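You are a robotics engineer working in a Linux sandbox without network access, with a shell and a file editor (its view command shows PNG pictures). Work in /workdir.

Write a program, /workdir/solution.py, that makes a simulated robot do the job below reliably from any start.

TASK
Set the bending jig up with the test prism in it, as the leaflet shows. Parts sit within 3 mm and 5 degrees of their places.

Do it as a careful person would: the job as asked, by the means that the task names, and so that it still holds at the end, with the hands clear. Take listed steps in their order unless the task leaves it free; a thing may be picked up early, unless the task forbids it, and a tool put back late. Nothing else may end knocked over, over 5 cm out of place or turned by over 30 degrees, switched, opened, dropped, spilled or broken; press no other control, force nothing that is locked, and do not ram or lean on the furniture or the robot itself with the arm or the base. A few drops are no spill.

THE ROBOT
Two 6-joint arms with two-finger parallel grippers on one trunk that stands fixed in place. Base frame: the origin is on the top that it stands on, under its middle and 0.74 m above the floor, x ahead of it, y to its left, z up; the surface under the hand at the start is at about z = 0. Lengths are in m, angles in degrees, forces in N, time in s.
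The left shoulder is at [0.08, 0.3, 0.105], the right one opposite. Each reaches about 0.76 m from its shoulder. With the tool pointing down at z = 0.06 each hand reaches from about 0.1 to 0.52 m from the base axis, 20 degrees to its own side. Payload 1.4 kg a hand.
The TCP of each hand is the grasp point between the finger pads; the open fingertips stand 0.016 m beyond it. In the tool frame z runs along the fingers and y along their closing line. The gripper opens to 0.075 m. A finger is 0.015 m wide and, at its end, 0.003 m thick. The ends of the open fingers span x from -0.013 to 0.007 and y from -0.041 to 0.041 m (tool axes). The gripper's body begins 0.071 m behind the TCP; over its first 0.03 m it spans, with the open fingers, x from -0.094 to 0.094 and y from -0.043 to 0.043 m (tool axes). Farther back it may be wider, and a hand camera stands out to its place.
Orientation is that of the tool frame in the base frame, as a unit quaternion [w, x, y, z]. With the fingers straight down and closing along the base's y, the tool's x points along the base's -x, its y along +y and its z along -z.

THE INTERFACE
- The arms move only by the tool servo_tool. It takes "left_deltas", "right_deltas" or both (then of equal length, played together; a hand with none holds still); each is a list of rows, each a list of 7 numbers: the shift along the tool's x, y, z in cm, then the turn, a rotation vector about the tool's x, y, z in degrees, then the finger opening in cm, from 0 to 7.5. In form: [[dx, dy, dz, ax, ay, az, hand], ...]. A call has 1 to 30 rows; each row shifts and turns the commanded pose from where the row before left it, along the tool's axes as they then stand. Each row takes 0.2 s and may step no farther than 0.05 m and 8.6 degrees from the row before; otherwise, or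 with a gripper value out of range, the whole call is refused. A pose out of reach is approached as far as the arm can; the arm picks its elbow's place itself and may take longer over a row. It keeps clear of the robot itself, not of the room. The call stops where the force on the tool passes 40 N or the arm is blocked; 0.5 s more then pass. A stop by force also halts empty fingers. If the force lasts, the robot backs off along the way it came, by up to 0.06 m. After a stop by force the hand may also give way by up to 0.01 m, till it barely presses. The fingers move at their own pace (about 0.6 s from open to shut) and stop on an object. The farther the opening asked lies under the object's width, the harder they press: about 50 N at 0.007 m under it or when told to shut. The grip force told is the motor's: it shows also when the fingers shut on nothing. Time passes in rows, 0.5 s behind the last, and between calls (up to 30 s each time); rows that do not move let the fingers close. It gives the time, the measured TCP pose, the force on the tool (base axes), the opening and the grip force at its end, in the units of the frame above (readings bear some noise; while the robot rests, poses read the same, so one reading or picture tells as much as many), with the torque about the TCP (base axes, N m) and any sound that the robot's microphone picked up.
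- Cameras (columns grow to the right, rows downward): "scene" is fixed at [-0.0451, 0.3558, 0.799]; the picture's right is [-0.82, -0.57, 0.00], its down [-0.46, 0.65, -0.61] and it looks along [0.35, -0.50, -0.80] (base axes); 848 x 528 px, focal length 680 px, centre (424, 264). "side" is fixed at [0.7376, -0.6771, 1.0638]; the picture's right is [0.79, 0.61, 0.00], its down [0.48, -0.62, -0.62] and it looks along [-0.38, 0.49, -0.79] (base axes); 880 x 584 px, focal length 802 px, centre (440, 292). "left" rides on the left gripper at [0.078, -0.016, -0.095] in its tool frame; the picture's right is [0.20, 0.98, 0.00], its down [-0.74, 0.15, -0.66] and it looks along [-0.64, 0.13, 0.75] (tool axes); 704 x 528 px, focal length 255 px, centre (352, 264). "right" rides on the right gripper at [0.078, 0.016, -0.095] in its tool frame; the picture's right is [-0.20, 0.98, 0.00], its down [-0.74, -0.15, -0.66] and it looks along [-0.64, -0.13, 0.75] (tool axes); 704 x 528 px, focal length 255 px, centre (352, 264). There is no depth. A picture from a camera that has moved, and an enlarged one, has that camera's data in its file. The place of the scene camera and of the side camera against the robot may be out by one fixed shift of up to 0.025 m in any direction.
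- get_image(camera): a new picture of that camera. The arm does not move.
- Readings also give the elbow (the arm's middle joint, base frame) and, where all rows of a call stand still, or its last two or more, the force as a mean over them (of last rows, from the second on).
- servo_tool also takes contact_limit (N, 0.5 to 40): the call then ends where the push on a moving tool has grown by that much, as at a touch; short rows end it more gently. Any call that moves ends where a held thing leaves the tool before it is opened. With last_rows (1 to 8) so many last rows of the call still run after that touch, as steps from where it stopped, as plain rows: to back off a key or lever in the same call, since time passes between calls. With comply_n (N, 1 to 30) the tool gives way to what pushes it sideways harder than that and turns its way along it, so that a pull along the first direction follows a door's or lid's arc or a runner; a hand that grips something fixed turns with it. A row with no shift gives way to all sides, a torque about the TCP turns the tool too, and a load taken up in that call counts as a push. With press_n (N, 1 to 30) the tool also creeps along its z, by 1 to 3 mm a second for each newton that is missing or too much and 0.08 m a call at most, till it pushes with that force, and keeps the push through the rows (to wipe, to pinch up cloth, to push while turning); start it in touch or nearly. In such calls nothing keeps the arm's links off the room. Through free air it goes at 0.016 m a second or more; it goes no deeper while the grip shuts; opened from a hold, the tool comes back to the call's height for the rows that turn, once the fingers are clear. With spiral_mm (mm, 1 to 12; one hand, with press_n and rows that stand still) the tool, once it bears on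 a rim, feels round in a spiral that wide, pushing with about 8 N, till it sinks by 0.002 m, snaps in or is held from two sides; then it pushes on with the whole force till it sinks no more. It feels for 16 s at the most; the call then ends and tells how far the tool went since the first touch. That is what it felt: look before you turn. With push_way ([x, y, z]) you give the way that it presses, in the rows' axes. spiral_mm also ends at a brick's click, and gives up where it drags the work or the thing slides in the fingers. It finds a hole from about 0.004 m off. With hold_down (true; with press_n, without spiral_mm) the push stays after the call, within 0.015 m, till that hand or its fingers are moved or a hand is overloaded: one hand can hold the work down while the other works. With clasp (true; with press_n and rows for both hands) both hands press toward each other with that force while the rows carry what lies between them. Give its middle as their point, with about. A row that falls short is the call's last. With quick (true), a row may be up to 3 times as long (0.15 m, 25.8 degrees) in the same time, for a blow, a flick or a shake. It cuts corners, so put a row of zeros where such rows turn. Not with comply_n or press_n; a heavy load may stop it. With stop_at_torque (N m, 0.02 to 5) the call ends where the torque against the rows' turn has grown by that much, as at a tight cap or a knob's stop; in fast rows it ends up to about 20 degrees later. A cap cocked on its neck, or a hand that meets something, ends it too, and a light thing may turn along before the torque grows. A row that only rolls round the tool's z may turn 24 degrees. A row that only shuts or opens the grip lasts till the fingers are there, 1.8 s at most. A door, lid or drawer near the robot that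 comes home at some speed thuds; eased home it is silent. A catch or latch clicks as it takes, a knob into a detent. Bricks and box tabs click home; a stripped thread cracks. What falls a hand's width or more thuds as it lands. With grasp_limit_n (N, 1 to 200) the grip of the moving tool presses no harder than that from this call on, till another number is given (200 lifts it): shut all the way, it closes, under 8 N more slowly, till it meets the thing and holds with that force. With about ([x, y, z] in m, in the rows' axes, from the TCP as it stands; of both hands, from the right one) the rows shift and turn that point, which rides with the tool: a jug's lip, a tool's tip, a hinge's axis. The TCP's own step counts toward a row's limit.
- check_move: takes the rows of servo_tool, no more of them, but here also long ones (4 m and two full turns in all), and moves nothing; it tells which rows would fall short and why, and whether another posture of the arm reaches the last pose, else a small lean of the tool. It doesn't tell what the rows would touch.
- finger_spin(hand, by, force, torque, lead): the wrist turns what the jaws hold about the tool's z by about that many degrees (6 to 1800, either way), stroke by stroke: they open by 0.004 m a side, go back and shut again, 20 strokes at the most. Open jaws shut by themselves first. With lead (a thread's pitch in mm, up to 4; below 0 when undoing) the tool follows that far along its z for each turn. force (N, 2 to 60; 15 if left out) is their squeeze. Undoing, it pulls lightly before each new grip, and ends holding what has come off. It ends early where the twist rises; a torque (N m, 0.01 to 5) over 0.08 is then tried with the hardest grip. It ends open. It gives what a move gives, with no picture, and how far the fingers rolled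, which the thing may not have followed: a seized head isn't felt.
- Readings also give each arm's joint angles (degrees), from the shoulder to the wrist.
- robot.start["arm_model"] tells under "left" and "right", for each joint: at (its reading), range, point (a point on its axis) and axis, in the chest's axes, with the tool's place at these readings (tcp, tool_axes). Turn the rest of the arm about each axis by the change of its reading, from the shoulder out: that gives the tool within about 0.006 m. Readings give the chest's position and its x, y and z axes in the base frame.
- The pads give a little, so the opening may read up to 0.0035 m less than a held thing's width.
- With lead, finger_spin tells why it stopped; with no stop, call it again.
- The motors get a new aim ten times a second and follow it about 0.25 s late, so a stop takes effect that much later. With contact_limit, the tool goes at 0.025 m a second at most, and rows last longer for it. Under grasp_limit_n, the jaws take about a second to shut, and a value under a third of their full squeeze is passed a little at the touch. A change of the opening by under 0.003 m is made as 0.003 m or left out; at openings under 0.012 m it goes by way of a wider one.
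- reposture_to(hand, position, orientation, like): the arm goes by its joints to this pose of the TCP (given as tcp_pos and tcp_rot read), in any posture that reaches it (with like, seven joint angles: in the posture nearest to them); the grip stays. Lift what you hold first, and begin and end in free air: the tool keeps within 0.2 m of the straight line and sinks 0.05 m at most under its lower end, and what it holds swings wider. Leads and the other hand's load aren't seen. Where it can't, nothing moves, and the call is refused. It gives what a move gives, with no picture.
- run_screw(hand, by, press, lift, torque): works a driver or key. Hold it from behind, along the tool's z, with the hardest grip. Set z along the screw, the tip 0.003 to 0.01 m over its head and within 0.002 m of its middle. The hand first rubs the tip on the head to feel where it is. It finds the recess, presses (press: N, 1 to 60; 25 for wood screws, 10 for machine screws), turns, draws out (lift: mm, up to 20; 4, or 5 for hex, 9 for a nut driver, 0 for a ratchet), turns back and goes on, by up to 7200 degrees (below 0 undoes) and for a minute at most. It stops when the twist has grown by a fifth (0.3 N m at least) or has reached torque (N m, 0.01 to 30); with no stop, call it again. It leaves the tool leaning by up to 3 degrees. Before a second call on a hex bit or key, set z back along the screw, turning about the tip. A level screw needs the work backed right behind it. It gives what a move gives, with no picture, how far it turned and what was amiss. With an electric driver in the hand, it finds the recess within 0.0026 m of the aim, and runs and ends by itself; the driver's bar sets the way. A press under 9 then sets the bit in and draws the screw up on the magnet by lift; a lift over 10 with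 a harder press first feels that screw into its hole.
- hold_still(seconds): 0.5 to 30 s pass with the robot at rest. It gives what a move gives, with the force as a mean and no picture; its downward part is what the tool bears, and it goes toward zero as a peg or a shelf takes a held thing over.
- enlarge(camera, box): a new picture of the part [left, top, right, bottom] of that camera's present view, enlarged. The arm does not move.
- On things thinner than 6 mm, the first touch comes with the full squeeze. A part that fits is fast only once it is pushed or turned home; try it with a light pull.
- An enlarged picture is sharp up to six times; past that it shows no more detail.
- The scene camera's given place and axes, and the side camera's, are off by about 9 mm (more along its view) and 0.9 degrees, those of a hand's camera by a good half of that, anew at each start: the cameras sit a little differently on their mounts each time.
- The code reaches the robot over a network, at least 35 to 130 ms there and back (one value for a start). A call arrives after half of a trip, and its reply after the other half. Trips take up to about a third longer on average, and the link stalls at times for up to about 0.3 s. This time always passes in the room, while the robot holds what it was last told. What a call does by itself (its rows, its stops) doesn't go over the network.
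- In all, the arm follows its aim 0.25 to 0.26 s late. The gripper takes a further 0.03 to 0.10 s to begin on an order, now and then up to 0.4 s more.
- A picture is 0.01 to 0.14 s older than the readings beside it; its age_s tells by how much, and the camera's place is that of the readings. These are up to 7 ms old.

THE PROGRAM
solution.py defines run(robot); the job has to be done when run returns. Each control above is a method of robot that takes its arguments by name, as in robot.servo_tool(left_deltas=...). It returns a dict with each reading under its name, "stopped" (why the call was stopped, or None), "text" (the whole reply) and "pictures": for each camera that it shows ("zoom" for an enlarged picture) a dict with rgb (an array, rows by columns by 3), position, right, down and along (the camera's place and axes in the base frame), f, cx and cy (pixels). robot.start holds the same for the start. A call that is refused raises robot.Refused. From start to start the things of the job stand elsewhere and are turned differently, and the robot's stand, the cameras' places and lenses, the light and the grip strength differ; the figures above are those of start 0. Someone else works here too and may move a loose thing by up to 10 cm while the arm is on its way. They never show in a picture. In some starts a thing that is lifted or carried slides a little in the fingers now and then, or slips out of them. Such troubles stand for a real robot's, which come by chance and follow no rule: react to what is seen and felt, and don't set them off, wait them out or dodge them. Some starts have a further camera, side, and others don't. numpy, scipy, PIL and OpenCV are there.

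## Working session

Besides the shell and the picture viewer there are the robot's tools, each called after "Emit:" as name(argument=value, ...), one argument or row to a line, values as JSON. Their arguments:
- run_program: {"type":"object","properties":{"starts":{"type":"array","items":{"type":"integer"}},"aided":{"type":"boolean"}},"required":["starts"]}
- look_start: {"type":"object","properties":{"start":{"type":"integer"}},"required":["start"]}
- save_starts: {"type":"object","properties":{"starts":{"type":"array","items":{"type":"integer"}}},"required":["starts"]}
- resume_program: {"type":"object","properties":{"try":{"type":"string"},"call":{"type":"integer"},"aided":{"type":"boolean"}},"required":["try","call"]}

Start 0 reads:
t: 0.0
left_tcp_pos: [0.3928, 0.2943, 0.1181]
left_tcp_rot: [-0.014, -0.001, 1.0, -0.005]
left_contact_force: [0.0, 0.0, -0.2]
left_ft_torque: [0.01, -0.02, 0.0]
left_gripper_width: 0.0751
left_finger_force: 0.0
left_joint angles: [0.6, 25.0, 0.0, 75.8, 80.8, 89.4, 0.7]
left_elbow: [0.1918, 0.299, 0.344]
right_tcp_pos: [0.3973, -0.2947, 0.1206]
right_tcp_rot: [-0.014, 0.0, 1.0, 0.005]
right_contact_force: [0.1, 1.2, -0.8]
right_ft_torque: [0.03, 0.0, 0.02]
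right_gripper_width: 0.0751
right_finger_force: 0.1
right_joint angles: [0.5, 26.1, 0.0, 73.7, 81.8, 89.4, 0.5]
right_elbow: [0.196, -0.2988, 0.3418]
chest position: [0.0, -0.0, 0.105]
chest axes: [[1.0, 0.0, 0.0], [0.0, 1.0, 0.0], [0.0, 0.0, 1.0]]
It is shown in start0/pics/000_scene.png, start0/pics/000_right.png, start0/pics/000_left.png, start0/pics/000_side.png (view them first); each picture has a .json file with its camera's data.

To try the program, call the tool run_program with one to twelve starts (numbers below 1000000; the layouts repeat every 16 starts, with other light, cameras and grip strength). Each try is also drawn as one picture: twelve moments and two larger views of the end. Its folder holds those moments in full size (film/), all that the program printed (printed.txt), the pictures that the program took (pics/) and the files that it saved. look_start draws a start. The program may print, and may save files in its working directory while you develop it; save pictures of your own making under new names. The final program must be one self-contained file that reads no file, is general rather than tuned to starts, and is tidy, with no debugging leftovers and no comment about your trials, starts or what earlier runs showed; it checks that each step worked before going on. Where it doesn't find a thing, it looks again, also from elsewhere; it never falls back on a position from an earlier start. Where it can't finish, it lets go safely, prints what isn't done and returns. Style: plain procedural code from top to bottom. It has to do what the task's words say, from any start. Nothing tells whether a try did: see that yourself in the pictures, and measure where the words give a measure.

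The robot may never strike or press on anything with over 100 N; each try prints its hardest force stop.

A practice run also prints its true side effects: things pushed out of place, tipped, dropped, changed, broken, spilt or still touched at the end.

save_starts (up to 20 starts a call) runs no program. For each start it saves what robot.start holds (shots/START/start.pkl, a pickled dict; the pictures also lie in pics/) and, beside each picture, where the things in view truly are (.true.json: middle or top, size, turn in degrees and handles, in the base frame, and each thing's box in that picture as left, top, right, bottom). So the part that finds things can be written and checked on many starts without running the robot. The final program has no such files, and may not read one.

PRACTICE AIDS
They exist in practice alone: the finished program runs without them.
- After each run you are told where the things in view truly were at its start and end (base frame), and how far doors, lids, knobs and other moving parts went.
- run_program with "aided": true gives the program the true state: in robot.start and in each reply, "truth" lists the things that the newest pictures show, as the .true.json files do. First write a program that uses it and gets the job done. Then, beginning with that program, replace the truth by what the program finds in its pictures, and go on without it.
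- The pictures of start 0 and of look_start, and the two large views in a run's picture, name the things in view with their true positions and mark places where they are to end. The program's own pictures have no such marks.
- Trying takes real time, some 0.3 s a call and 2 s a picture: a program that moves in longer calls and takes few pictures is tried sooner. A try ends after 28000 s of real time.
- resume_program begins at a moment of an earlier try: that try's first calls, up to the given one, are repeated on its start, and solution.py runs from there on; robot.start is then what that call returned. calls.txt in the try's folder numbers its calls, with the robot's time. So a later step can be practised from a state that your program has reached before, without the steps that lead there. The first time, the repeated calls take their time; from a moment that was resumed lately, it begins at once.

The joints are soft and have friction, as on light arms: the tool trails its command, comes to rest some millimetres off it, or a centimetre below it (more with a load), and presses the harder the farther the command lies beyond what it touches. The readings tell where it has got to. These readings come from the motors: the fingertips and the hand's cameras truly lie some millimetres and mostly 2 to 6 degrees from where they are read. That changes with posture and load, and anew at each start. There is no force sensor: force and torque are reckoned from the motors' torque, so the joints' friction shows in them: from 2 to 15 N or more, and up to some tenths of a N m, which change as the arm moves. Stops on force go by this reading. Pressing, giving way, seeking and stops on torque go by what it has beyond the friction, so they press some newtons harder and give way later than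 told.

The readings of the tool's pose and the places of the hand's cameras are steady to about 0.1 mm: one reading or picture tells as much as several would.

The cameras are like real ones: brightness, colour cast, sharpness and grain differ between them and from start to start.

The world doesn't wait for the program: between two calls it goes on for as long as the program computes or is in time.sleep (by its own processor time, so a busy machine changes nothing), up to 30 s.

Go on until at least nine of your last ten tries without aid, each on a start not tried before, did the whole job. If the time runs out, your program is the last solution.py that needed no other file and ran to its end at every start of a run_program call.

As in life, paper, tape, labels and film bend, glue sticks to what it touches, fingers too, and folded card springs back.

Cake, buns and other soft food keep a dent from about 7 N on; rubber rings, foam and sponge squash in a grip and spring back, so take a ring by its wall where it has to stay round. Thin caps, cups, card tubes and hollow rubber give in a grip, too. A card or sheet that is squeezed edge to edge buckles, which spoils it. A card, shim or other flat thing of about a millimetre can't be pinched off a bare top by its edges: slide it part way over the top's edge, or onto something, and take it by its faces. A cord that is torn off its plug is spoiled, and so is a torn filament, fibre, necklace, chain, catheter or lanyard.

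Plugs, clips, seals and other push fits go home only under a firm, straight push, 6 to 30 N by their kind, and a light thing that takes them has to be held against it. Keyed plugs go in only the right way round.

```bash
cd /workdir; ls -laR . | head -50; cat start0/pics/*.json; nproc; free -g; python3 -c "import cv2, numpy, scipy; print(cv2.__version__, numpy.__version__, scipy.__version__)"
```

```text
.:
total 16
drwxr-xr-x  4 agent agent 4096 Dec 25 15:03 .
drwxr-xr-x 22 root  root  4096 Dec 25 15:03 ..
drwxr-xr-x  2 agent agent 4096 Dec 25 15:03 pics
drwxr-xr-x  3 agent agent 4096 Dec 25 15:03 start0

./pics:
total 8
drwxr-xr-x 2 agent agent 4096 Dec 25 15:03 .
drwxr-xr-x 4 agent agent 4096 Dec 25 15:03 ..

./start0:
total 12
drwxr-xr-x 3 agent agent 4096 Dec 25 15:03 .
drwxr-xr-x 4 agent agent 4096 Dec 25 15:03 ..
drwxr-xr-x 2 agent agent 4096 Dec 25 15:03 pics

./start0/pics:
total 2304
drwxr-xr-x 2 agent agent   4096 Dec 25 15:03 .
drwxr-xr-x 3 agent agent   4096 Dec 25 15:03 ..
-rw-r--r-- 1 agent agent    199 Jan  1  1970 000_left.json
-rw-r--r-- 1 agent agent 489473 Jan  1  1970 000_left.png
-rw-r--r-- 1 agent agent    199 Jan  1  1970 000_right.json
-rw-r--r-- 1 agent agent 471413 Jan  1  1970 000_right.png
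-rw-r--r-- 1 agent agent    197 Jan  1  1970 000_scene.json
-rw-r--r-- 1 agent agent 664520 Jan  1  1970 000_scene.png
-rw-r--r-- 1 agent agent    198 Jan  1  1970 000_side.json
-rw-r--r-- 1 agent agent 699068 Jan  1  1970 000_side.png
{"position": [0.3177, 0.2798, 0.2148], "right": [-0.2058, 0.9785, -0.0065], "down": [0.7559, 0.1632, 0.6341], "along": [0.6215, 0.1256, -0.7732], "f": 255.3, "cx": 352.0, "cy": 264.0, "age_s": 0.025}{"position": [0.3218, -0.2799, 0.218], "right": [0.2027, 0.9792, 0.0035], "down": [0.7559, -0.1587, 0.6351], "along": [0.6226, -0.1261, -0.7724], "f": 255.3, "cx": 352.0, "cy": 264.0, "age_s": 0.048}{"position": [-0.0451, 0.3558, 0.799], "right": [-0.8199, -0.5726, 0.0], "down": [-0.4553, 0.652, -0.6063], "along": [0.3471, -0.497, -0.7953], "f": 679.5, "cx": 424.0, "cy": 264.0, "age_s": 0.034}{"position": [0.7376, -0.6771, 1.0638], "right": [0.7918, 0.6108, 0.0], "down": [0.4802, -0.6225, -0.6179], "along": [-0.3774, 0.4893, -0.7862], "f": 802.3, "cx": 440.0, "cy": 292.0, "age_s": 0.025}2
               total        used        free      shared  buff/cache   available
Mem:               3           0           3           0           0           3
Swap:              0           0           0
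4.12.0 2.3.5 1.16.1
```

View /workdir/start0/pics/000_scene.png

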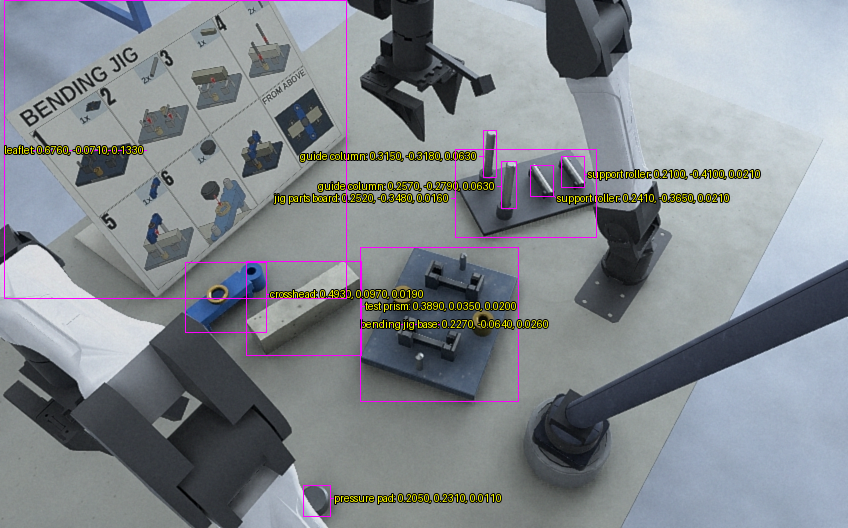

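View /workdir/start0/pics/000_side.png

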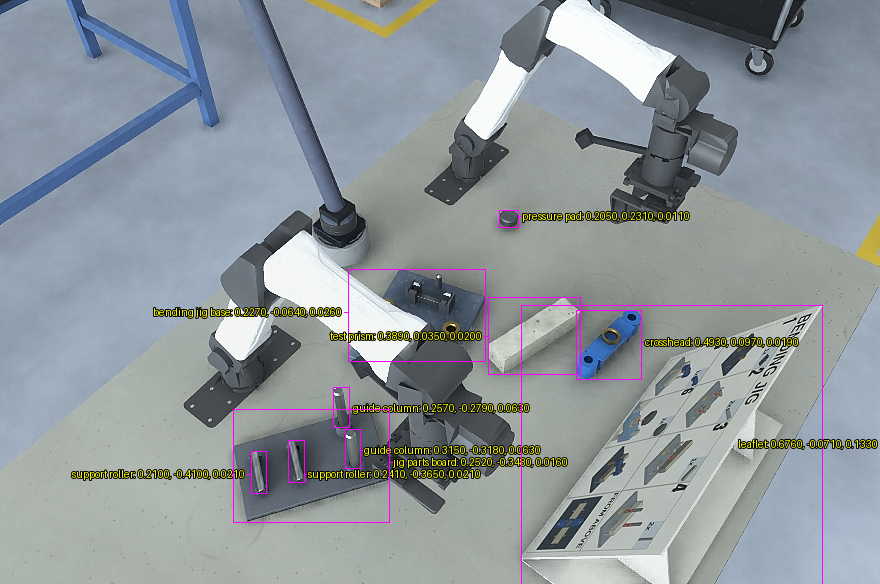

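View /workdir/start0/pics/000_left.png

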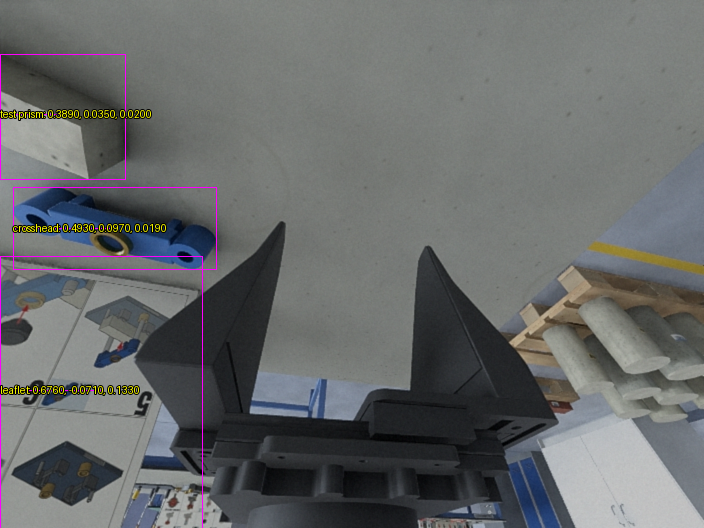

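View /workdir/start0/pics/000_right.png

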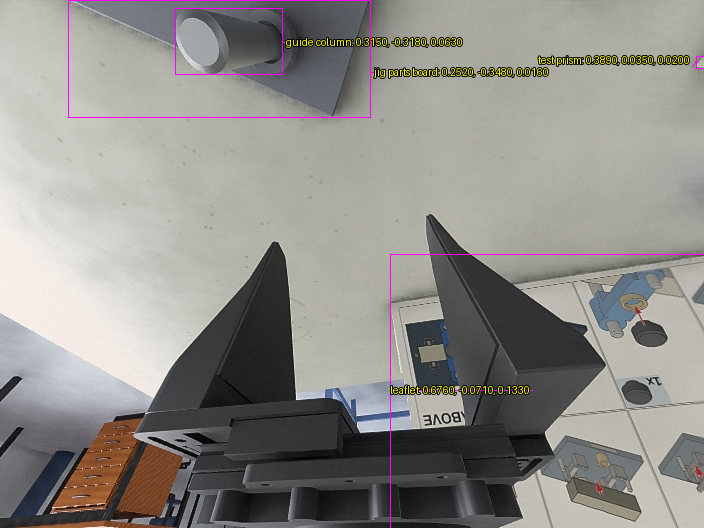

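Emit:
save_starts(
  starts=[0,1,2,3,4,5,6,7,8,9,10,11,12,13,14,15],
)

```text
shots/0: start.pkl, pics/000_scene.true.json, pics/000_right.true.json, pics/000_left.true.json, pics/000_side.true.json
shots/1: start.pkl, pics/000_scene.true.json, pics/000_right.true.json, pics/000_left.true.json, pics/000_side.true.json
shots/2: start.pkl, pics/000_scene.true.json, pics/000_right.true.json, pics/000_left.true.json, pics/000_side.true.json
shots/3: start.pkl, pics/000_scene.true.json, pics/000_right.true.json, pics/000_left.true.json, pics/000_side.true.json
shots/4: start.pkl, pics/000_scene.true.json, pics/000_right.true.json, pics/000_left.true.json, pics/000_side.true.json
shots/5: start.pkl, pics/000_scene.true.json, pics/000_right.true.json, pics/000_left.true.json, pics/000_side.true.json
shots/6: start.pkl, pics/000_scene.true.json, pics/000_right.true.json, pics/000_left.true.json, pics/000_side.true.json
shots/7: start.pkl, pics/000_scene.true.json, pics/000_right.true.json, pics/000_left.true.json, pics/000_side.true.json
shots/8: start.pkl, pics/000_scene.true.json, pics/000_right.true.json, pics/000_left.true.json, pics/000_side.true.json
shots/9: start.pkl, pics/000_scene.true.json, pics/000_right.true.json, pics/000_left.true.json, pics/000_side.true.json
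shots/10: start.pkl, pics/000_scene.true.json, pics/000_right.true.json, pics/000_left.true.json, pics/000_side.true.json
shots/11: start.pkl, pics/000_scene.true.json, pics/000_right.true.json, pics/000_left.true.json, pics/000_side.true.json
shots/12: start.pkl, pics/000_scene.true.json, pics/000_right.true.json, pics/000_left.true.json, pics/000_side.true.json
shots/13: start.pkl, pics/000_scene.true.json, pics/000_right.true.json, pics/000_left.true.json, pics/000_side.true.json
shots/14: start.pkl, pics/000_scene.true.json, pics/000_right.true.json, pics/000_left.true.json, pics/000_side.true.json
shots/15: start.pkl, pics/000_scene.true.json, pics/000_right.true.json, pics/000_left.true.json, pics/000_side.true.json
```

```bash
cd /workdir; ls -R shots | head -40; cat shots/0/pics/*scene.true.json; python3 -c "
import pickle
s=pickle.load(open('shots/0/start.pkl','rb'))
for k,v in s.items():
    if k!='pictures': print(k,v)
"
```

```text
shots:
0
1
10
11
12
13
14
15
2
3
4
5
6
7
8
9

shots/0:
pics
start.pkl

shots/0/pics:
000_left.json
000_left.png
000_left.true.json
000_right.json
000_right.png
000_right.true.json
000_scene.json
000_scene.png
000_scene.true.json
000_side.json
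000_side.png
000_side.true.json

shots/1:
pics
start.pkl

{"time_s": 0.0, "things": [{"name": "bending jig base", "centre": [0.227, -0.064, 0.026], "size": [0.2, 0.16, 0.052], "yaw": 105.0, "tilt": 0, "foot_top_z": [0.0, 0.052], "box": [360, 247, 518, 401]}, {"name": "support roller", "centre": [0.241, -0.365, 0.021], "size": [0.01, 0.064, 0.01], "yaw": -124.0, "tilt": 0, "foot_top_z": [0.016, 0.026], "box": [530, 165, 553, 196]}, {"name": "guide column", "centre": [0.257, -0.279, 0.063], "size": [0.014, 0.014, 0.11], "yaw": -124.0, "tilt": 0, "foot_top_z": [0.008, 0.118], "box": [501, 161, 516, 208]}, {"name": "support roller", "centre": [0.21, -0.41, 0.021], "size": [0.01, 0.064, 0.01], "yaw": -124.0, "tilt": 0, "foot_top_z": [0.016, 0.026], "box": [561, 156, 584, 187]}, {"name": "guide column", "centre": [0.315, -0.318, 0.063], "size": [0.014, 0.014, 0.11], "yaw": -124.0, "tilt": 0, "foot_top_z": [0.008, 0.118], "box": [483, 130, 496, 177]}, {"name": "test prism", "centre": [0.389, 0.035, 0.02], "size": [0.16, 0.04, 0.04], "yaw": 74.0, "tilt": 0, "foot_top_z": [0.0, 0.04], "box": [246, 261, 361, 355]}, {"name": "crosshead", "centre": [0.493, 0.097, 0.019], "size": [0.032, 0.145, 0.039], "yaw": 174.0, "tilt": 0, "foot_top_z": [0.0, 0.039], "box": [185, 262, 266, 332]}, {"name": "pressure pad", "centre": [0.205, 0.231, 0.011], "size": [0.034, 0.034, 0.022], "yaw": 174.0, "tilt": 0, "foot_top_z": [0.0, 0.022], "box": [303, 485, 330, 516]}, {"name": "jig parts board", "centre": [0.252, -0.348, 0.016], "size": [0.21, 0.12, 0.032], "yaw": -124.0, "tilt": 0, "foot_top_z": [0.0, 0.032], "box": [455, 149, 596, 237]}, {"name": "leaflet", "centre": [0.676, -0.071, 0.133], "size": [0.42, 0.193, 0.265], "yaw": -91.0, "tilt": 0, "foot_top_z": [0.0, 0.265], "box": [4, 0, 346, 298]}]}stopped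 None
text t: 0.0
left_tcp_pos: [0.3928, 0.2943, 0.1181]
left_tcp_rot: [-0.014, -0.001, 1.0, -0.005]
left_contact_force: [0.0, 0.0, -0.2]
left_ft_torque: [0.01, -0.02, 0.0]
left_gripper_width: 0.0751
left_finger_force: 0.0
left_joint angles: [0.6, 25.0, 0.0, 75.8, 80.8, 89.4, 0.7]
left_elbow: [0.1918, 0.299, 0.344]
right_tcp_pos: [0.3973, -0.2947, 0.1206]
right_tcp_rot: [-0.014, 0.0, 1.0, 0.005]
right_contact_force: [0.1, 1.2, -0.8]
right_ft_torque: [0.03, 0.0, 0.02]
right_gripper_width: 0.0751
right_finger_force: 0.1
right_joint angles: [0.5, 26.1, 0.0, 73.7, 81.8, 89.4, 0.5]
right_elbow: [0.196, -0.2988, 0.3418]
chest position: [0.0, -0.0, 0.105]
chest axes: [[1.0, 0.0, 0.0], [0.0, 1.0, 0.0], [0.0, 0.0, 1.0]]
t 0.0
left_tcp_pos [0.3928, 0.2943, 0.1181]
left_tcp_rot [-0.014, -0.001, 1.0, -0.005]
left_contact_force [0.0, 0.0, -0.2]
left_ft_torque [0.01, -0.02, 0.0]
left_gripper_width 0.0751
left_finger_force 0.0
left_joint angles [0.6, 25.0, 0.0, 75.8, 80.8, 89.4, 0.7]
left_elbow [0.1918, 0.299, 0.344]
right_tcp_pos [0.3973, -0.2947, 0.1206]
right_tcp_rot [-0.014, 0.0, 1.0, 0.005]
right_contact_force [0.1, 1.2, -0.8]
right_ft_torque [0.03, 0.0, 0.02]
right_gripper_width 0.0751
right_finger_force 0.1
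right_joint angles [0.5, 26.1, 0.0, 73.7, 81.8, 89.4, 0.5]
right_elbow [0.196, -0.2988, 0.3418]
chest position [0.0, -0.0, 0.105]
chest axes [[1.0, 0.0, 0.0], [0.0, 1.0, 0.0], [0.0, 0.0, 1.0]]
arm_model {'left': {'at': [0.56, 24.99, 0.0, 75.82, 80.78, 89.36, 0.68], 'range': [[-148.0, 173.0], [-88.0, 118.0], [0.0, 0.0], [2.0, 175.0], [-88.0, 88.0], [2.0, 178.0], [-118.0, 118.0]], 'point': [[0.06, 0.3, -0.0409], [0.08, 0.2998, 0.0], [0.08, 0.2998, 0.0], [0.1915, 0.2987, 0.2393], [0.4434, 0.2962, 0.2523], [0.4809, 0.2959, 0.1772], [0.4404, 0.2959, 0.143]], 'axis': [[0.0, 0.0, -1.0], [0.0098, 1.0, 0.0], [0.0, 0.0, 0.0], [0.0098, 1.0, 0.0], [0.0098, 1.0, 0.0], [0.9996, -0.0098, -0.0277], [0.0278, 0.0109, 0.9996]], 'slides': [False, False, False, False, False, False, False], 'tcp': [0.3928, 0.2944, 0.0133], 'tool_axes': [[-0.9996, -0.002, 0.0278], [-0.0024, 0.9999, -0.0108], [-0.0278, -0.0109, -0.9996]]}, 'right': {'at': [0.55, 26.11, 0.0, 73.66, 81.78, 89.37, 0.54], 'range': [[-148.0, 173.0], [-88.0, 118.0], [0.0, 0.0], [2.0, 175.0], [-88.0, 88.0], [2.0, 178.0], [-118.0, 118.0]], 'point': [[0.06, -0.3, -0.0409], [0.08, -0.2998, 0.0], [0.08, -0.2998, 0.0], [0.1962, -0.2987, 0.2371], [0.4478, -0.2963, 0.2546], [0.4853, -0.296, 0.1796], [0.4448, -0.296, 0.1454]], 'axis': [[0.0, 0.0, 1.0], [-0.0095, 1.0, 0.0], [0.0, 0.0, 0.0], [-0.0095, 1.0, 0.0], [-0.0095, 1.0, 0.0], [-0.9996, -0.0095, 0.0271], [-0.0272, 0.0107, -0.9996]], 'slides': [False, False, False, False, False, False, False], 'tcp': [0.3973, -0.2946, 0.0156], 'tool_axes': [[-0.9996, 0.0, 0.0272], [0.0003, 0.9999, 0.0107], [-0.0272, 0.0107, -0.9996]]}}
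```

```bash
cd /workdir; python3 -c "
import json,glob
for s in range(16):
    th={}
    for f in glob.glob(f'shots/{s}/pics/*.true.json'):
        for t in json.load(open(f))['things']:
            th[(t['name'],tuple(t['centre']))]=t
    print('start',s)
    for k in sorted(th): t=th[k]; print('   ',t['name'],t['centre'],t['size'],t['yaw'],t['tilt'])
"
python3 -c "
from PIL import Image
W=848;H=528
for g in range(4):
    im=Image.new('RGB',(W*2,H*2))
    for i in range(4):
        im.paste(Image.open(f'shots/{g*4+i}/pics/000_scene.png'),((i%2)*W,(i//2)*H))
    im.save(f'/tmp/m{g}.png')
"
```

```text
start 0
    bending jig base [0.227, -0.064, 0.026] [0.2, 0.16, 0.052] 105.0 0
    crosshead [0.493, 0.097, 0.019] [0.032, 0.145, 0.039] 174.0 0
    guide column [0.257, -0.279, 0.063] [0.014, 0.014, 0.11] -124.0 0
    guide column [0.315, -0.318, 0.063] [0.014, 0.014, 0.11] -124.0 0
    jig parts board [0.252, -0.348, 0.016] [0.21, 0.12, 0.032] -124.0 0
    leaflet [0.676, -0.071, 0.133] [0.42, 0.193, 0.265] -91.0 0
    pressure pad [0.205, 0.231, 0.011] [0.034, 0.034, 0.022] 174.0 0
    support roller [0.21, -0.41, 0.021] [0.01, 0.064, 0.01] -124.0 0
    support roller [0.241, -0.365, 0.021] [0.01, 0.064, 0.01] -124.0 0
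    test prism [0.389, 0.035, 0.02] [0.16, 0.04, 0.04] 74.0 0
start 1
    bending jig base [0.342, -0.003, 0.026] [0.2, 0.16, 0.052] 30.0 0
    crosshead [0.503, 0.256, 0.019] [0.032, 0.145, 0.039] 177.0 0
    guide column [0.426, -0.223, 0.063] [0.014, 0.014, 0.11] -114.0 0
    guide column [0.49, -0.251, 0.063] [0.014, 0.014, 0.11] -114.0 0
    jig parts board [0.434, -0.292, 0.016] [0.21, 0.12, 0.032] -114.0 0
    leaflet [0.694, -0.032, 0.133] [0.42, 0.193, 0.265] -88.0 0
    pressure pad [0.15, 0.08, 0.011] [0.034, 0.034, 0.022] 132.0 0
    support roller [0.403, -0.361, 0.021] [0.01, 0.064, 0.01] -114.0 0
    support roller [0.425, -0.31, 0.021] [0.01, 0.064, 0.01] -114.0 0
    test prism [0.356, 0.369, 0.02] [0.16, 0.04, 0.04] 127.0 0
start 2
    bending jig base [0.345, 0.016, 0.026] [0.2, 0.16, 0.052] -21.0 0
    crosshead [0.4, 0.207, 0.019] [0.032, 0.145, 0.039] 101.0 0
    guide column [0.458, -0.238, 0.063] [0.014, 0.014, 0.11] -92.0 0
    guide column [0.528, -0.241, 0.063] [0.014, 0.014, 0.11] -92.0 0
    jig parts board [0.491, -0.299, 0.016] [0.21, 0.12, 0.032] -92.0 0
    leaflet [0.7, -0.005, 0.133] [0.42, 0.193, 0.265] -89.0 0
    pressure pad [0.531, 0.28, 0.011] [0.034, 0.034, 0.022] 21.0 0
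    support roller [0.488, -0.374, 0.021] [0.01, 0.064, 0.01] -92.0 0
    support roller [0.49, -0.319, 0.021] [0.01, 0.064, 0.01] -92.0 0
    test prism [0.342, 0.309, 0.02] [0.16, 0.04, 0.04] 0.0 0
start 3
    bending jig base [0.323, -0.036, 0.026] [0.2, 0.16, 0.052] -68.0 0
    crosshead [0.472, 0.345, 0.019] [0.032, 0.145, 0.039] 119.0 0
    guide column [0.408, -0.292, 0.063] [0.014, 0.014, 0.11] -102.0 0
    guide column [0.477, -0.307, 0.063] [0.014, 0.014, 0.11] -102.0 0
    jig parts board [0.43, -0.358, 0.016] [0.21, 0.12, 0.032] -102.0 0
    leaflet [0.649, -0.137, 0.133] [0.42, 0.193, 0.265] -95.0 0
    pressure pad [0.582, 0.196, 0.011] [0.034, 0.034, 0.022] 105.0 0
    support roller [0.415, -0.432, 0.021] [0.01, 0.064, 0.01] -102.0 0
    support roller [0.426, -0.378, 0.021] [0.01, 0.064, 0.01] -102.0 0
    test prism [0.284, 0.299, 0.02] [0.16, 0.04, 0.04] 31.0 0
start 4
    bending jig base [0.49, 0.105, 0.026] [0.2, 0.16, 0.052] -92.0 0
    crosshead [0.311, -0.048, 0.019] [0.032, 0.145, 0.039] 159.0 0
    guide column [0.297, -0.227, 0.063] [0.014, 0.014, 0.11] -80.0 0
    guide column [0.366, -0.215, 0.063] [0.014, 0.014, 0.11] -80.0 0
    jig parts board [0.342, -0.28, 0.016] [0.21, 0.12, 0.032] -80.0 0
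    leaflet [0.731, 0.001, 0.133] [0.42, 0.193, 0.265] -88.0 0
    pressure pad [0.299, 0.281, 0.011] [0.034, 0.034, 0.022] 63.0 0
    support roller [0.345, -0.3, 0.021] [0.01, 0.064, 0.01] -80.0 0
    support roller [0.354, -0.354, 0.021] [0.01, 0.064, 0.01] -80.0 0
    test prism [0.335, 0.127, 0.02] [0.16, 0.04, 0.04] -103.0 0
start 5
    bending jig base [0.245, -0.071, 0.026] [0.2, 0.16, 0.052] 178.0 0
    crosshead [0.358, 0.154, 0.019] [0.032, 0.145, 0.039] -115.0 0
    guide column [0.237, -0.333, 0.063] [0.014, 0.014, 0.11] -76.0 0
    guide column [0.305, -0.316, 0.063] [0.014, 0.014, 0.11] -77.0 0
    jig parts board [0.286, -0.383, 0.016] [0.21, 0.12, 0.032] -76.0 0
    leaflet [0.582, -0.169, 0.133] [0.42, 0.193, 0.265] -78.0 0
    pressure pad [0.435, 0.252, 0.011] [0.034, 0.034, 0.022] 75.0 0
    support roller [0.29, -0.402, 0.021] [0.01, 0.064, 0.01] -76.0 0
    support roller [0.304, -0.456, 0.021] [0.01, 0.064, 0.01] -76.0 0
    test prism [0.151, 0.121, 0.02] [0.16, 0.04, 0.04] 117.0 0
start 6
    bending jig base [0.406, -0.002, 0.026] [0.2, 0.16, 0.052] 21.0 0
    crosshead [0.182, 0.049, 0.019] [0.032, 0.145, 0.039] -30.0 0
    guide column [0.311, -0.207, 0.063] [0.014, 0.014, 0.11] -80.0 0
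    guide column [0.38, -0.194, 0.063] [0.014, 0.014, 0.11] -80.0 0
    jig parts board [0.356, -0.26, 0.016] [0.21, 0.12, 0.032] -80.0 0
    leaflet [0.676, 0.064, 0.133] [0.42, 0.193, 0.265] -92.0 0
    pressure pad [0.49, 0.21, 0.011] [0.034, 0.034, 0.022] -90.0 0
    support roller [0.36, -0.279, 0.021] [0.01, 0.064, 0.01] -80.0 0
    support roller [0.37, -0.333, 0.021] [0.01, 0.064, 0.01] -80.0 0
    test prism [0.37, 0.363, 0.02] [0.16, 0.04, 0.04] 4.0 0
start 7
    bending jig base [0.208, -0.014, 0.026] [0.2, 0.16, 0.052] 36.0 0
    crosshead [0.398, 0.261, 0.019] [0.032, 0.145, 0.039] -42.0 0
    guide column [0.342, -0.223, 0.063] [0.014, 0.014, 0.11] -84.0 0
    guide column [0.411, -0.216, 0.063] [0.014, 0.014, 0.11] -84.0 0
    jig parts board [0.382, -0.279, 0.016] [0.21, 0.12, 0.032] -84.0 0
    leaflet [0.624, -0.059, 0.133] [0.42, 0.193, 0.265] -101.0 0
    pressure pad [0.356, 0.146, 0.011] [0.034, 0.034, 0.022] 89.0 0
    support roller [0.384, -0.299, 0.021] [0.01, 0.064, 0.01] -84.0 0
    support roller [0.389, -0.354, 0.021] [0.01, 0.064, 0.01] -84.0 0
    test prism [0.229, 0.361, 0.02] [0.16, 0.04, 0.04] -5.0 0
start 8
    bending jig base [0.45, 0.119, 0.026] [0.2, 0.16, 0.052] -33.0 0
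    crosshead [0.395, 0.298, 0.019] [0.032, 0.145, 0.039] 90.0 0
    guide column [0.298, -0.139, 0.063] [0.014, 0.014, 0.11] -117.0 0
    guide column [0.36, -0.172, 0.063] [0.014, 0.014, 0.11] -117.0 0
    jig parts board [0.301, -0.209, 0.016] [0.21, 0.12, 0.032] -117.0 0
    leaflet [0.696, -0.001, 0.133] [0.42, 0.193, 0.265] -89.0 0
    pressure pad [0.577, 0.281, 0.011] [0.034, 0.034, 0.022] 78.0 0
    support roller [0.267, -0.275, 0.021] [0.01, 0.064, 0.01] -117.0 0
    support roller [0.292, -0.227, 0.021] [0.01, 0.064, 0.01] -117.0 0
    test prism [0.146, 0.152, 0.02] [0.16, 0.04, 0.04] -88.0 0
start 9
    bending jig base [0.325, -0.077, 0.026] [0.2, 0.16, 0.052] -19.0 0
    crosshead [0.5, 0.16, 0.019] [0.032, 0.145, 0.039] 27.0 0
    guide column [0.407, -0.342, 0.063] [0.014, 0.014, 0.11] -83.0 0
    guide column [0.476, -0.333, 0.063] [0.014, 0.014, 0.11] -83.0 0
    jig parts board [0.449, -0.397, 0.016] [0.21, 0.12, 0.032] -83.0 0
    pressure pad [0.314, 0.227, 0.011] [0.034, 0.034, 0.022] 129.0 0
    support roller [0.451, -0.417, 0.021] [0.01, 0.064, 0.01] -83.0 0
    support roller [0.458, -0.471, 0.021] [0.01, 0.064, 0.01] -83.0 0
    test prism [0.196, 0.155, 0.02] [0.16, 0.04, 0.04] -7.0 0
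start 10
    bending jig base [0.398, -0.096, 0.026] [0.2, 0.16, 0.052] 4.0 0
    crosshead [0.432, 0.108, 0.019] [0.032, 0.145, 0.039] -88.0 0
    guide column [0.399, -0.315, 0.063] [0.014, 0.014, 0.11] -68.0 5
    guide column [0.463, -0.289, 0.063] [0.014, 0.014, 0.11] -65.0 0
    jig parts board [0.457, -0.358, 0.016] [0.21, 0.12, 0.032] -65.0 0
    leaflet [0.73, -0.08, 0.133] [0.42, 0.193, 0.265] -90.0 0
    pressure pad [0.569, 0.319, 0.011] [0.034, 0.034, 0.022] 170.0 0
    support roller [0.465, -0.377, 0.021] [0.01, 0.064, 0.01] -65.0 0
    support roller [0.489, -0.426, 0.021] [0.01, 0.064, 0.01] -65.0 0
    test prism [0.234, 0.153, 0.02] [0.16, 0.04, 0.04] -141.0 0
start 11
    bending jig base [0.256, 0.097, 0.026] [0.2, 0.16, 0.052] 124.0 0
    crosshead [0.498, 0.473, 0.019] [0.032, 0.145, 0.039] -136.0 0
    guide column [0.334, -0.15, 0.063] [0.014, 0.014, 0.11] -114.0 0
    guide column [0.398, -0.179, 0.063] [0.014, 0.014, 0.11] -114.0 0
    jig parts board [0.341, -0.219, 0.016] [0.21, 0.12, 0.032] -114.0 0
    leaflet [0.724, 0.005, 0.133] [0.42, 0.193, 0.265] -91.0 0
    pressure pad [0.451, 0.351, 0.011] [0.034, 0.034, 0.022] 108.0 0
    support roller [0.31, -0.288, 0.021] [0.01, 0.064, 0.01] -114.0 0
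    support roller [0.333, -0.238, 0.021] [0.01, 0.064, 0.01] -114.0 0
    test prism [0.317, 0.41, 0.02] [0.16, 0.04, 0.04] 109.0 0
start 12
    bending jig base [0.277, -0.011, 0.026] [0.2, 0.16, 0.052] 178.0 0
    crosshead [0.416, 0.203, 0.019] [0.032, 0.145, 0.039] -25.0 0
    guide column [0.447, -0.114, 0.063] [0.014, 0.014, 0.11] -87.0 0
    guide column [0.517, -0.111, 0.063] [0.014, 0.014, 0.11] -87.0 0
    jig parts board [0.485, -0.172, 0.016] [0.21, 0.12, 0.032] -87.0 0
    leaflet [0.698, 0.061, 0.133] [0.42, 0.193, 0.265] -83.0 0
    pressure pad [0.219, 0.132, 0.011] [0.034, 0.034, 0.022] 162.0 0
    support roller [0.485, -0.192, 0.021] [0.01, 0.064, 0.01] -87.0 0
    support roller [0.488, -0.247, 0.021] [0.01, 0.064, 0.01] -87.0 0
    test prism [0.207, 0.24, 0.02] [0.16, 0.04, 0.04] 141.0 0
start 13
    bending jig base [0.215, 0.036, 0.026] [0.2, 0.16, 0.052] -19.0 0
    crosshead [0.386, 0.051, 0.019] [0.032, 0.145, 0.039] 167.0 0
    guide column [0.252, -0.173, 0.063] [0.014, 0.014, 0.11] -105.0 0
    guide column [0.32, -0.191, 0.063] [0.014, 0.014, 0.11] -105.0 0
    jig parts board [0.27, -0.24, 0.016] [0.21, 0.12, 0.032] -105.0 0
    leaflet [0.662, 0.115, 0.133] [0.42, 0.193, 0.265] -79.0 0
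    pressure pad [0.462, 0.095, 0.011] [0.034, 0.034, 0.022] 167.0 0
    support roller [0.251, -0.312, 0.021] [0.01, 0.064, 0.01] -105.0 0
    support roller [0.265, -0.259, 0.021] [0.01, 0.064, 0.01] -105.0 0
    test prism [0.426, 0.283, 0.02] [0.16, 0.04, 0.04] -179.0 0
start 14
    bending jig base [0.357, 0.037, 0.026] [0.2, 0.16, 0.052] -130.0 0
    crosshead [0.536, 0.075, 0.019] [0.032, 0.145, 0.039] -179.0 0
    guide column [0.296, -0.231, 0.063] [0.014, 0.014, 0.11] -75.0 0
    guide column [0.364, -0.213, 0.063] [0.014, 0.014, 0.11] -75.0 0
    jig parts board [0.345, -0.28, 0.016] [0.21, 0.12, 0.032] -75.0 0
    leaflet [0.711, 0.083, 0.133] [0.42, 0.193, 0.265] -86.0 0
    pressure pad [0.555, 0.282, 0.011] [0.034, 0.034, 0.022] 122.0 0
    support roller [0.35, -0.299, 0.021] [0.01, 0.064, 0.01] -75.0 0
    support roller [0.364, -0.352, 0.021] [0.01, 0.064, 0.01] -75.0 0
    test prism [0.349, 0.329, 0.02] [0.16, 0.04, 0.04] 109.0 0
start 15
    bending jig base [0.252, 0.073, 0.026] [0.2, 0.16, 0.052] 136.0 0
    crosshead [0.448, 0.294, 0.019] [0.032, 0.145, 0.039] -113.0 0
    guide column [0.306, -0.13, 0.063] [0.014, 0.014, 0.11] -105.0 0
    guide column [0.373, -0.147, 0.063] [0.014, 0.014, 0.11] -105.0 0
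    jig parts board [0.324, -0.196, 0.016] [0.21, 0.12, 0.032] -105.0 0
    leaflet [0.695, 0.182, 0.133] [0.42, 0.193, 0.265] -81.0 0
    pressure pad [0.363, 0.468, 0.011] [0.034, 0.034, 0.022] -11.0 0
    support roller [0.306, -0.269, 0.021] [0.01, 0.064, 0.01] -105.0 0
    support roller [0.319, -0.216, 0.021] [0.01, 0.064, 0.01] -105.0 0
    test prism [0.436, 0.133, 0.02] [0.16, 0.04, 0.04] 101.0 0
```

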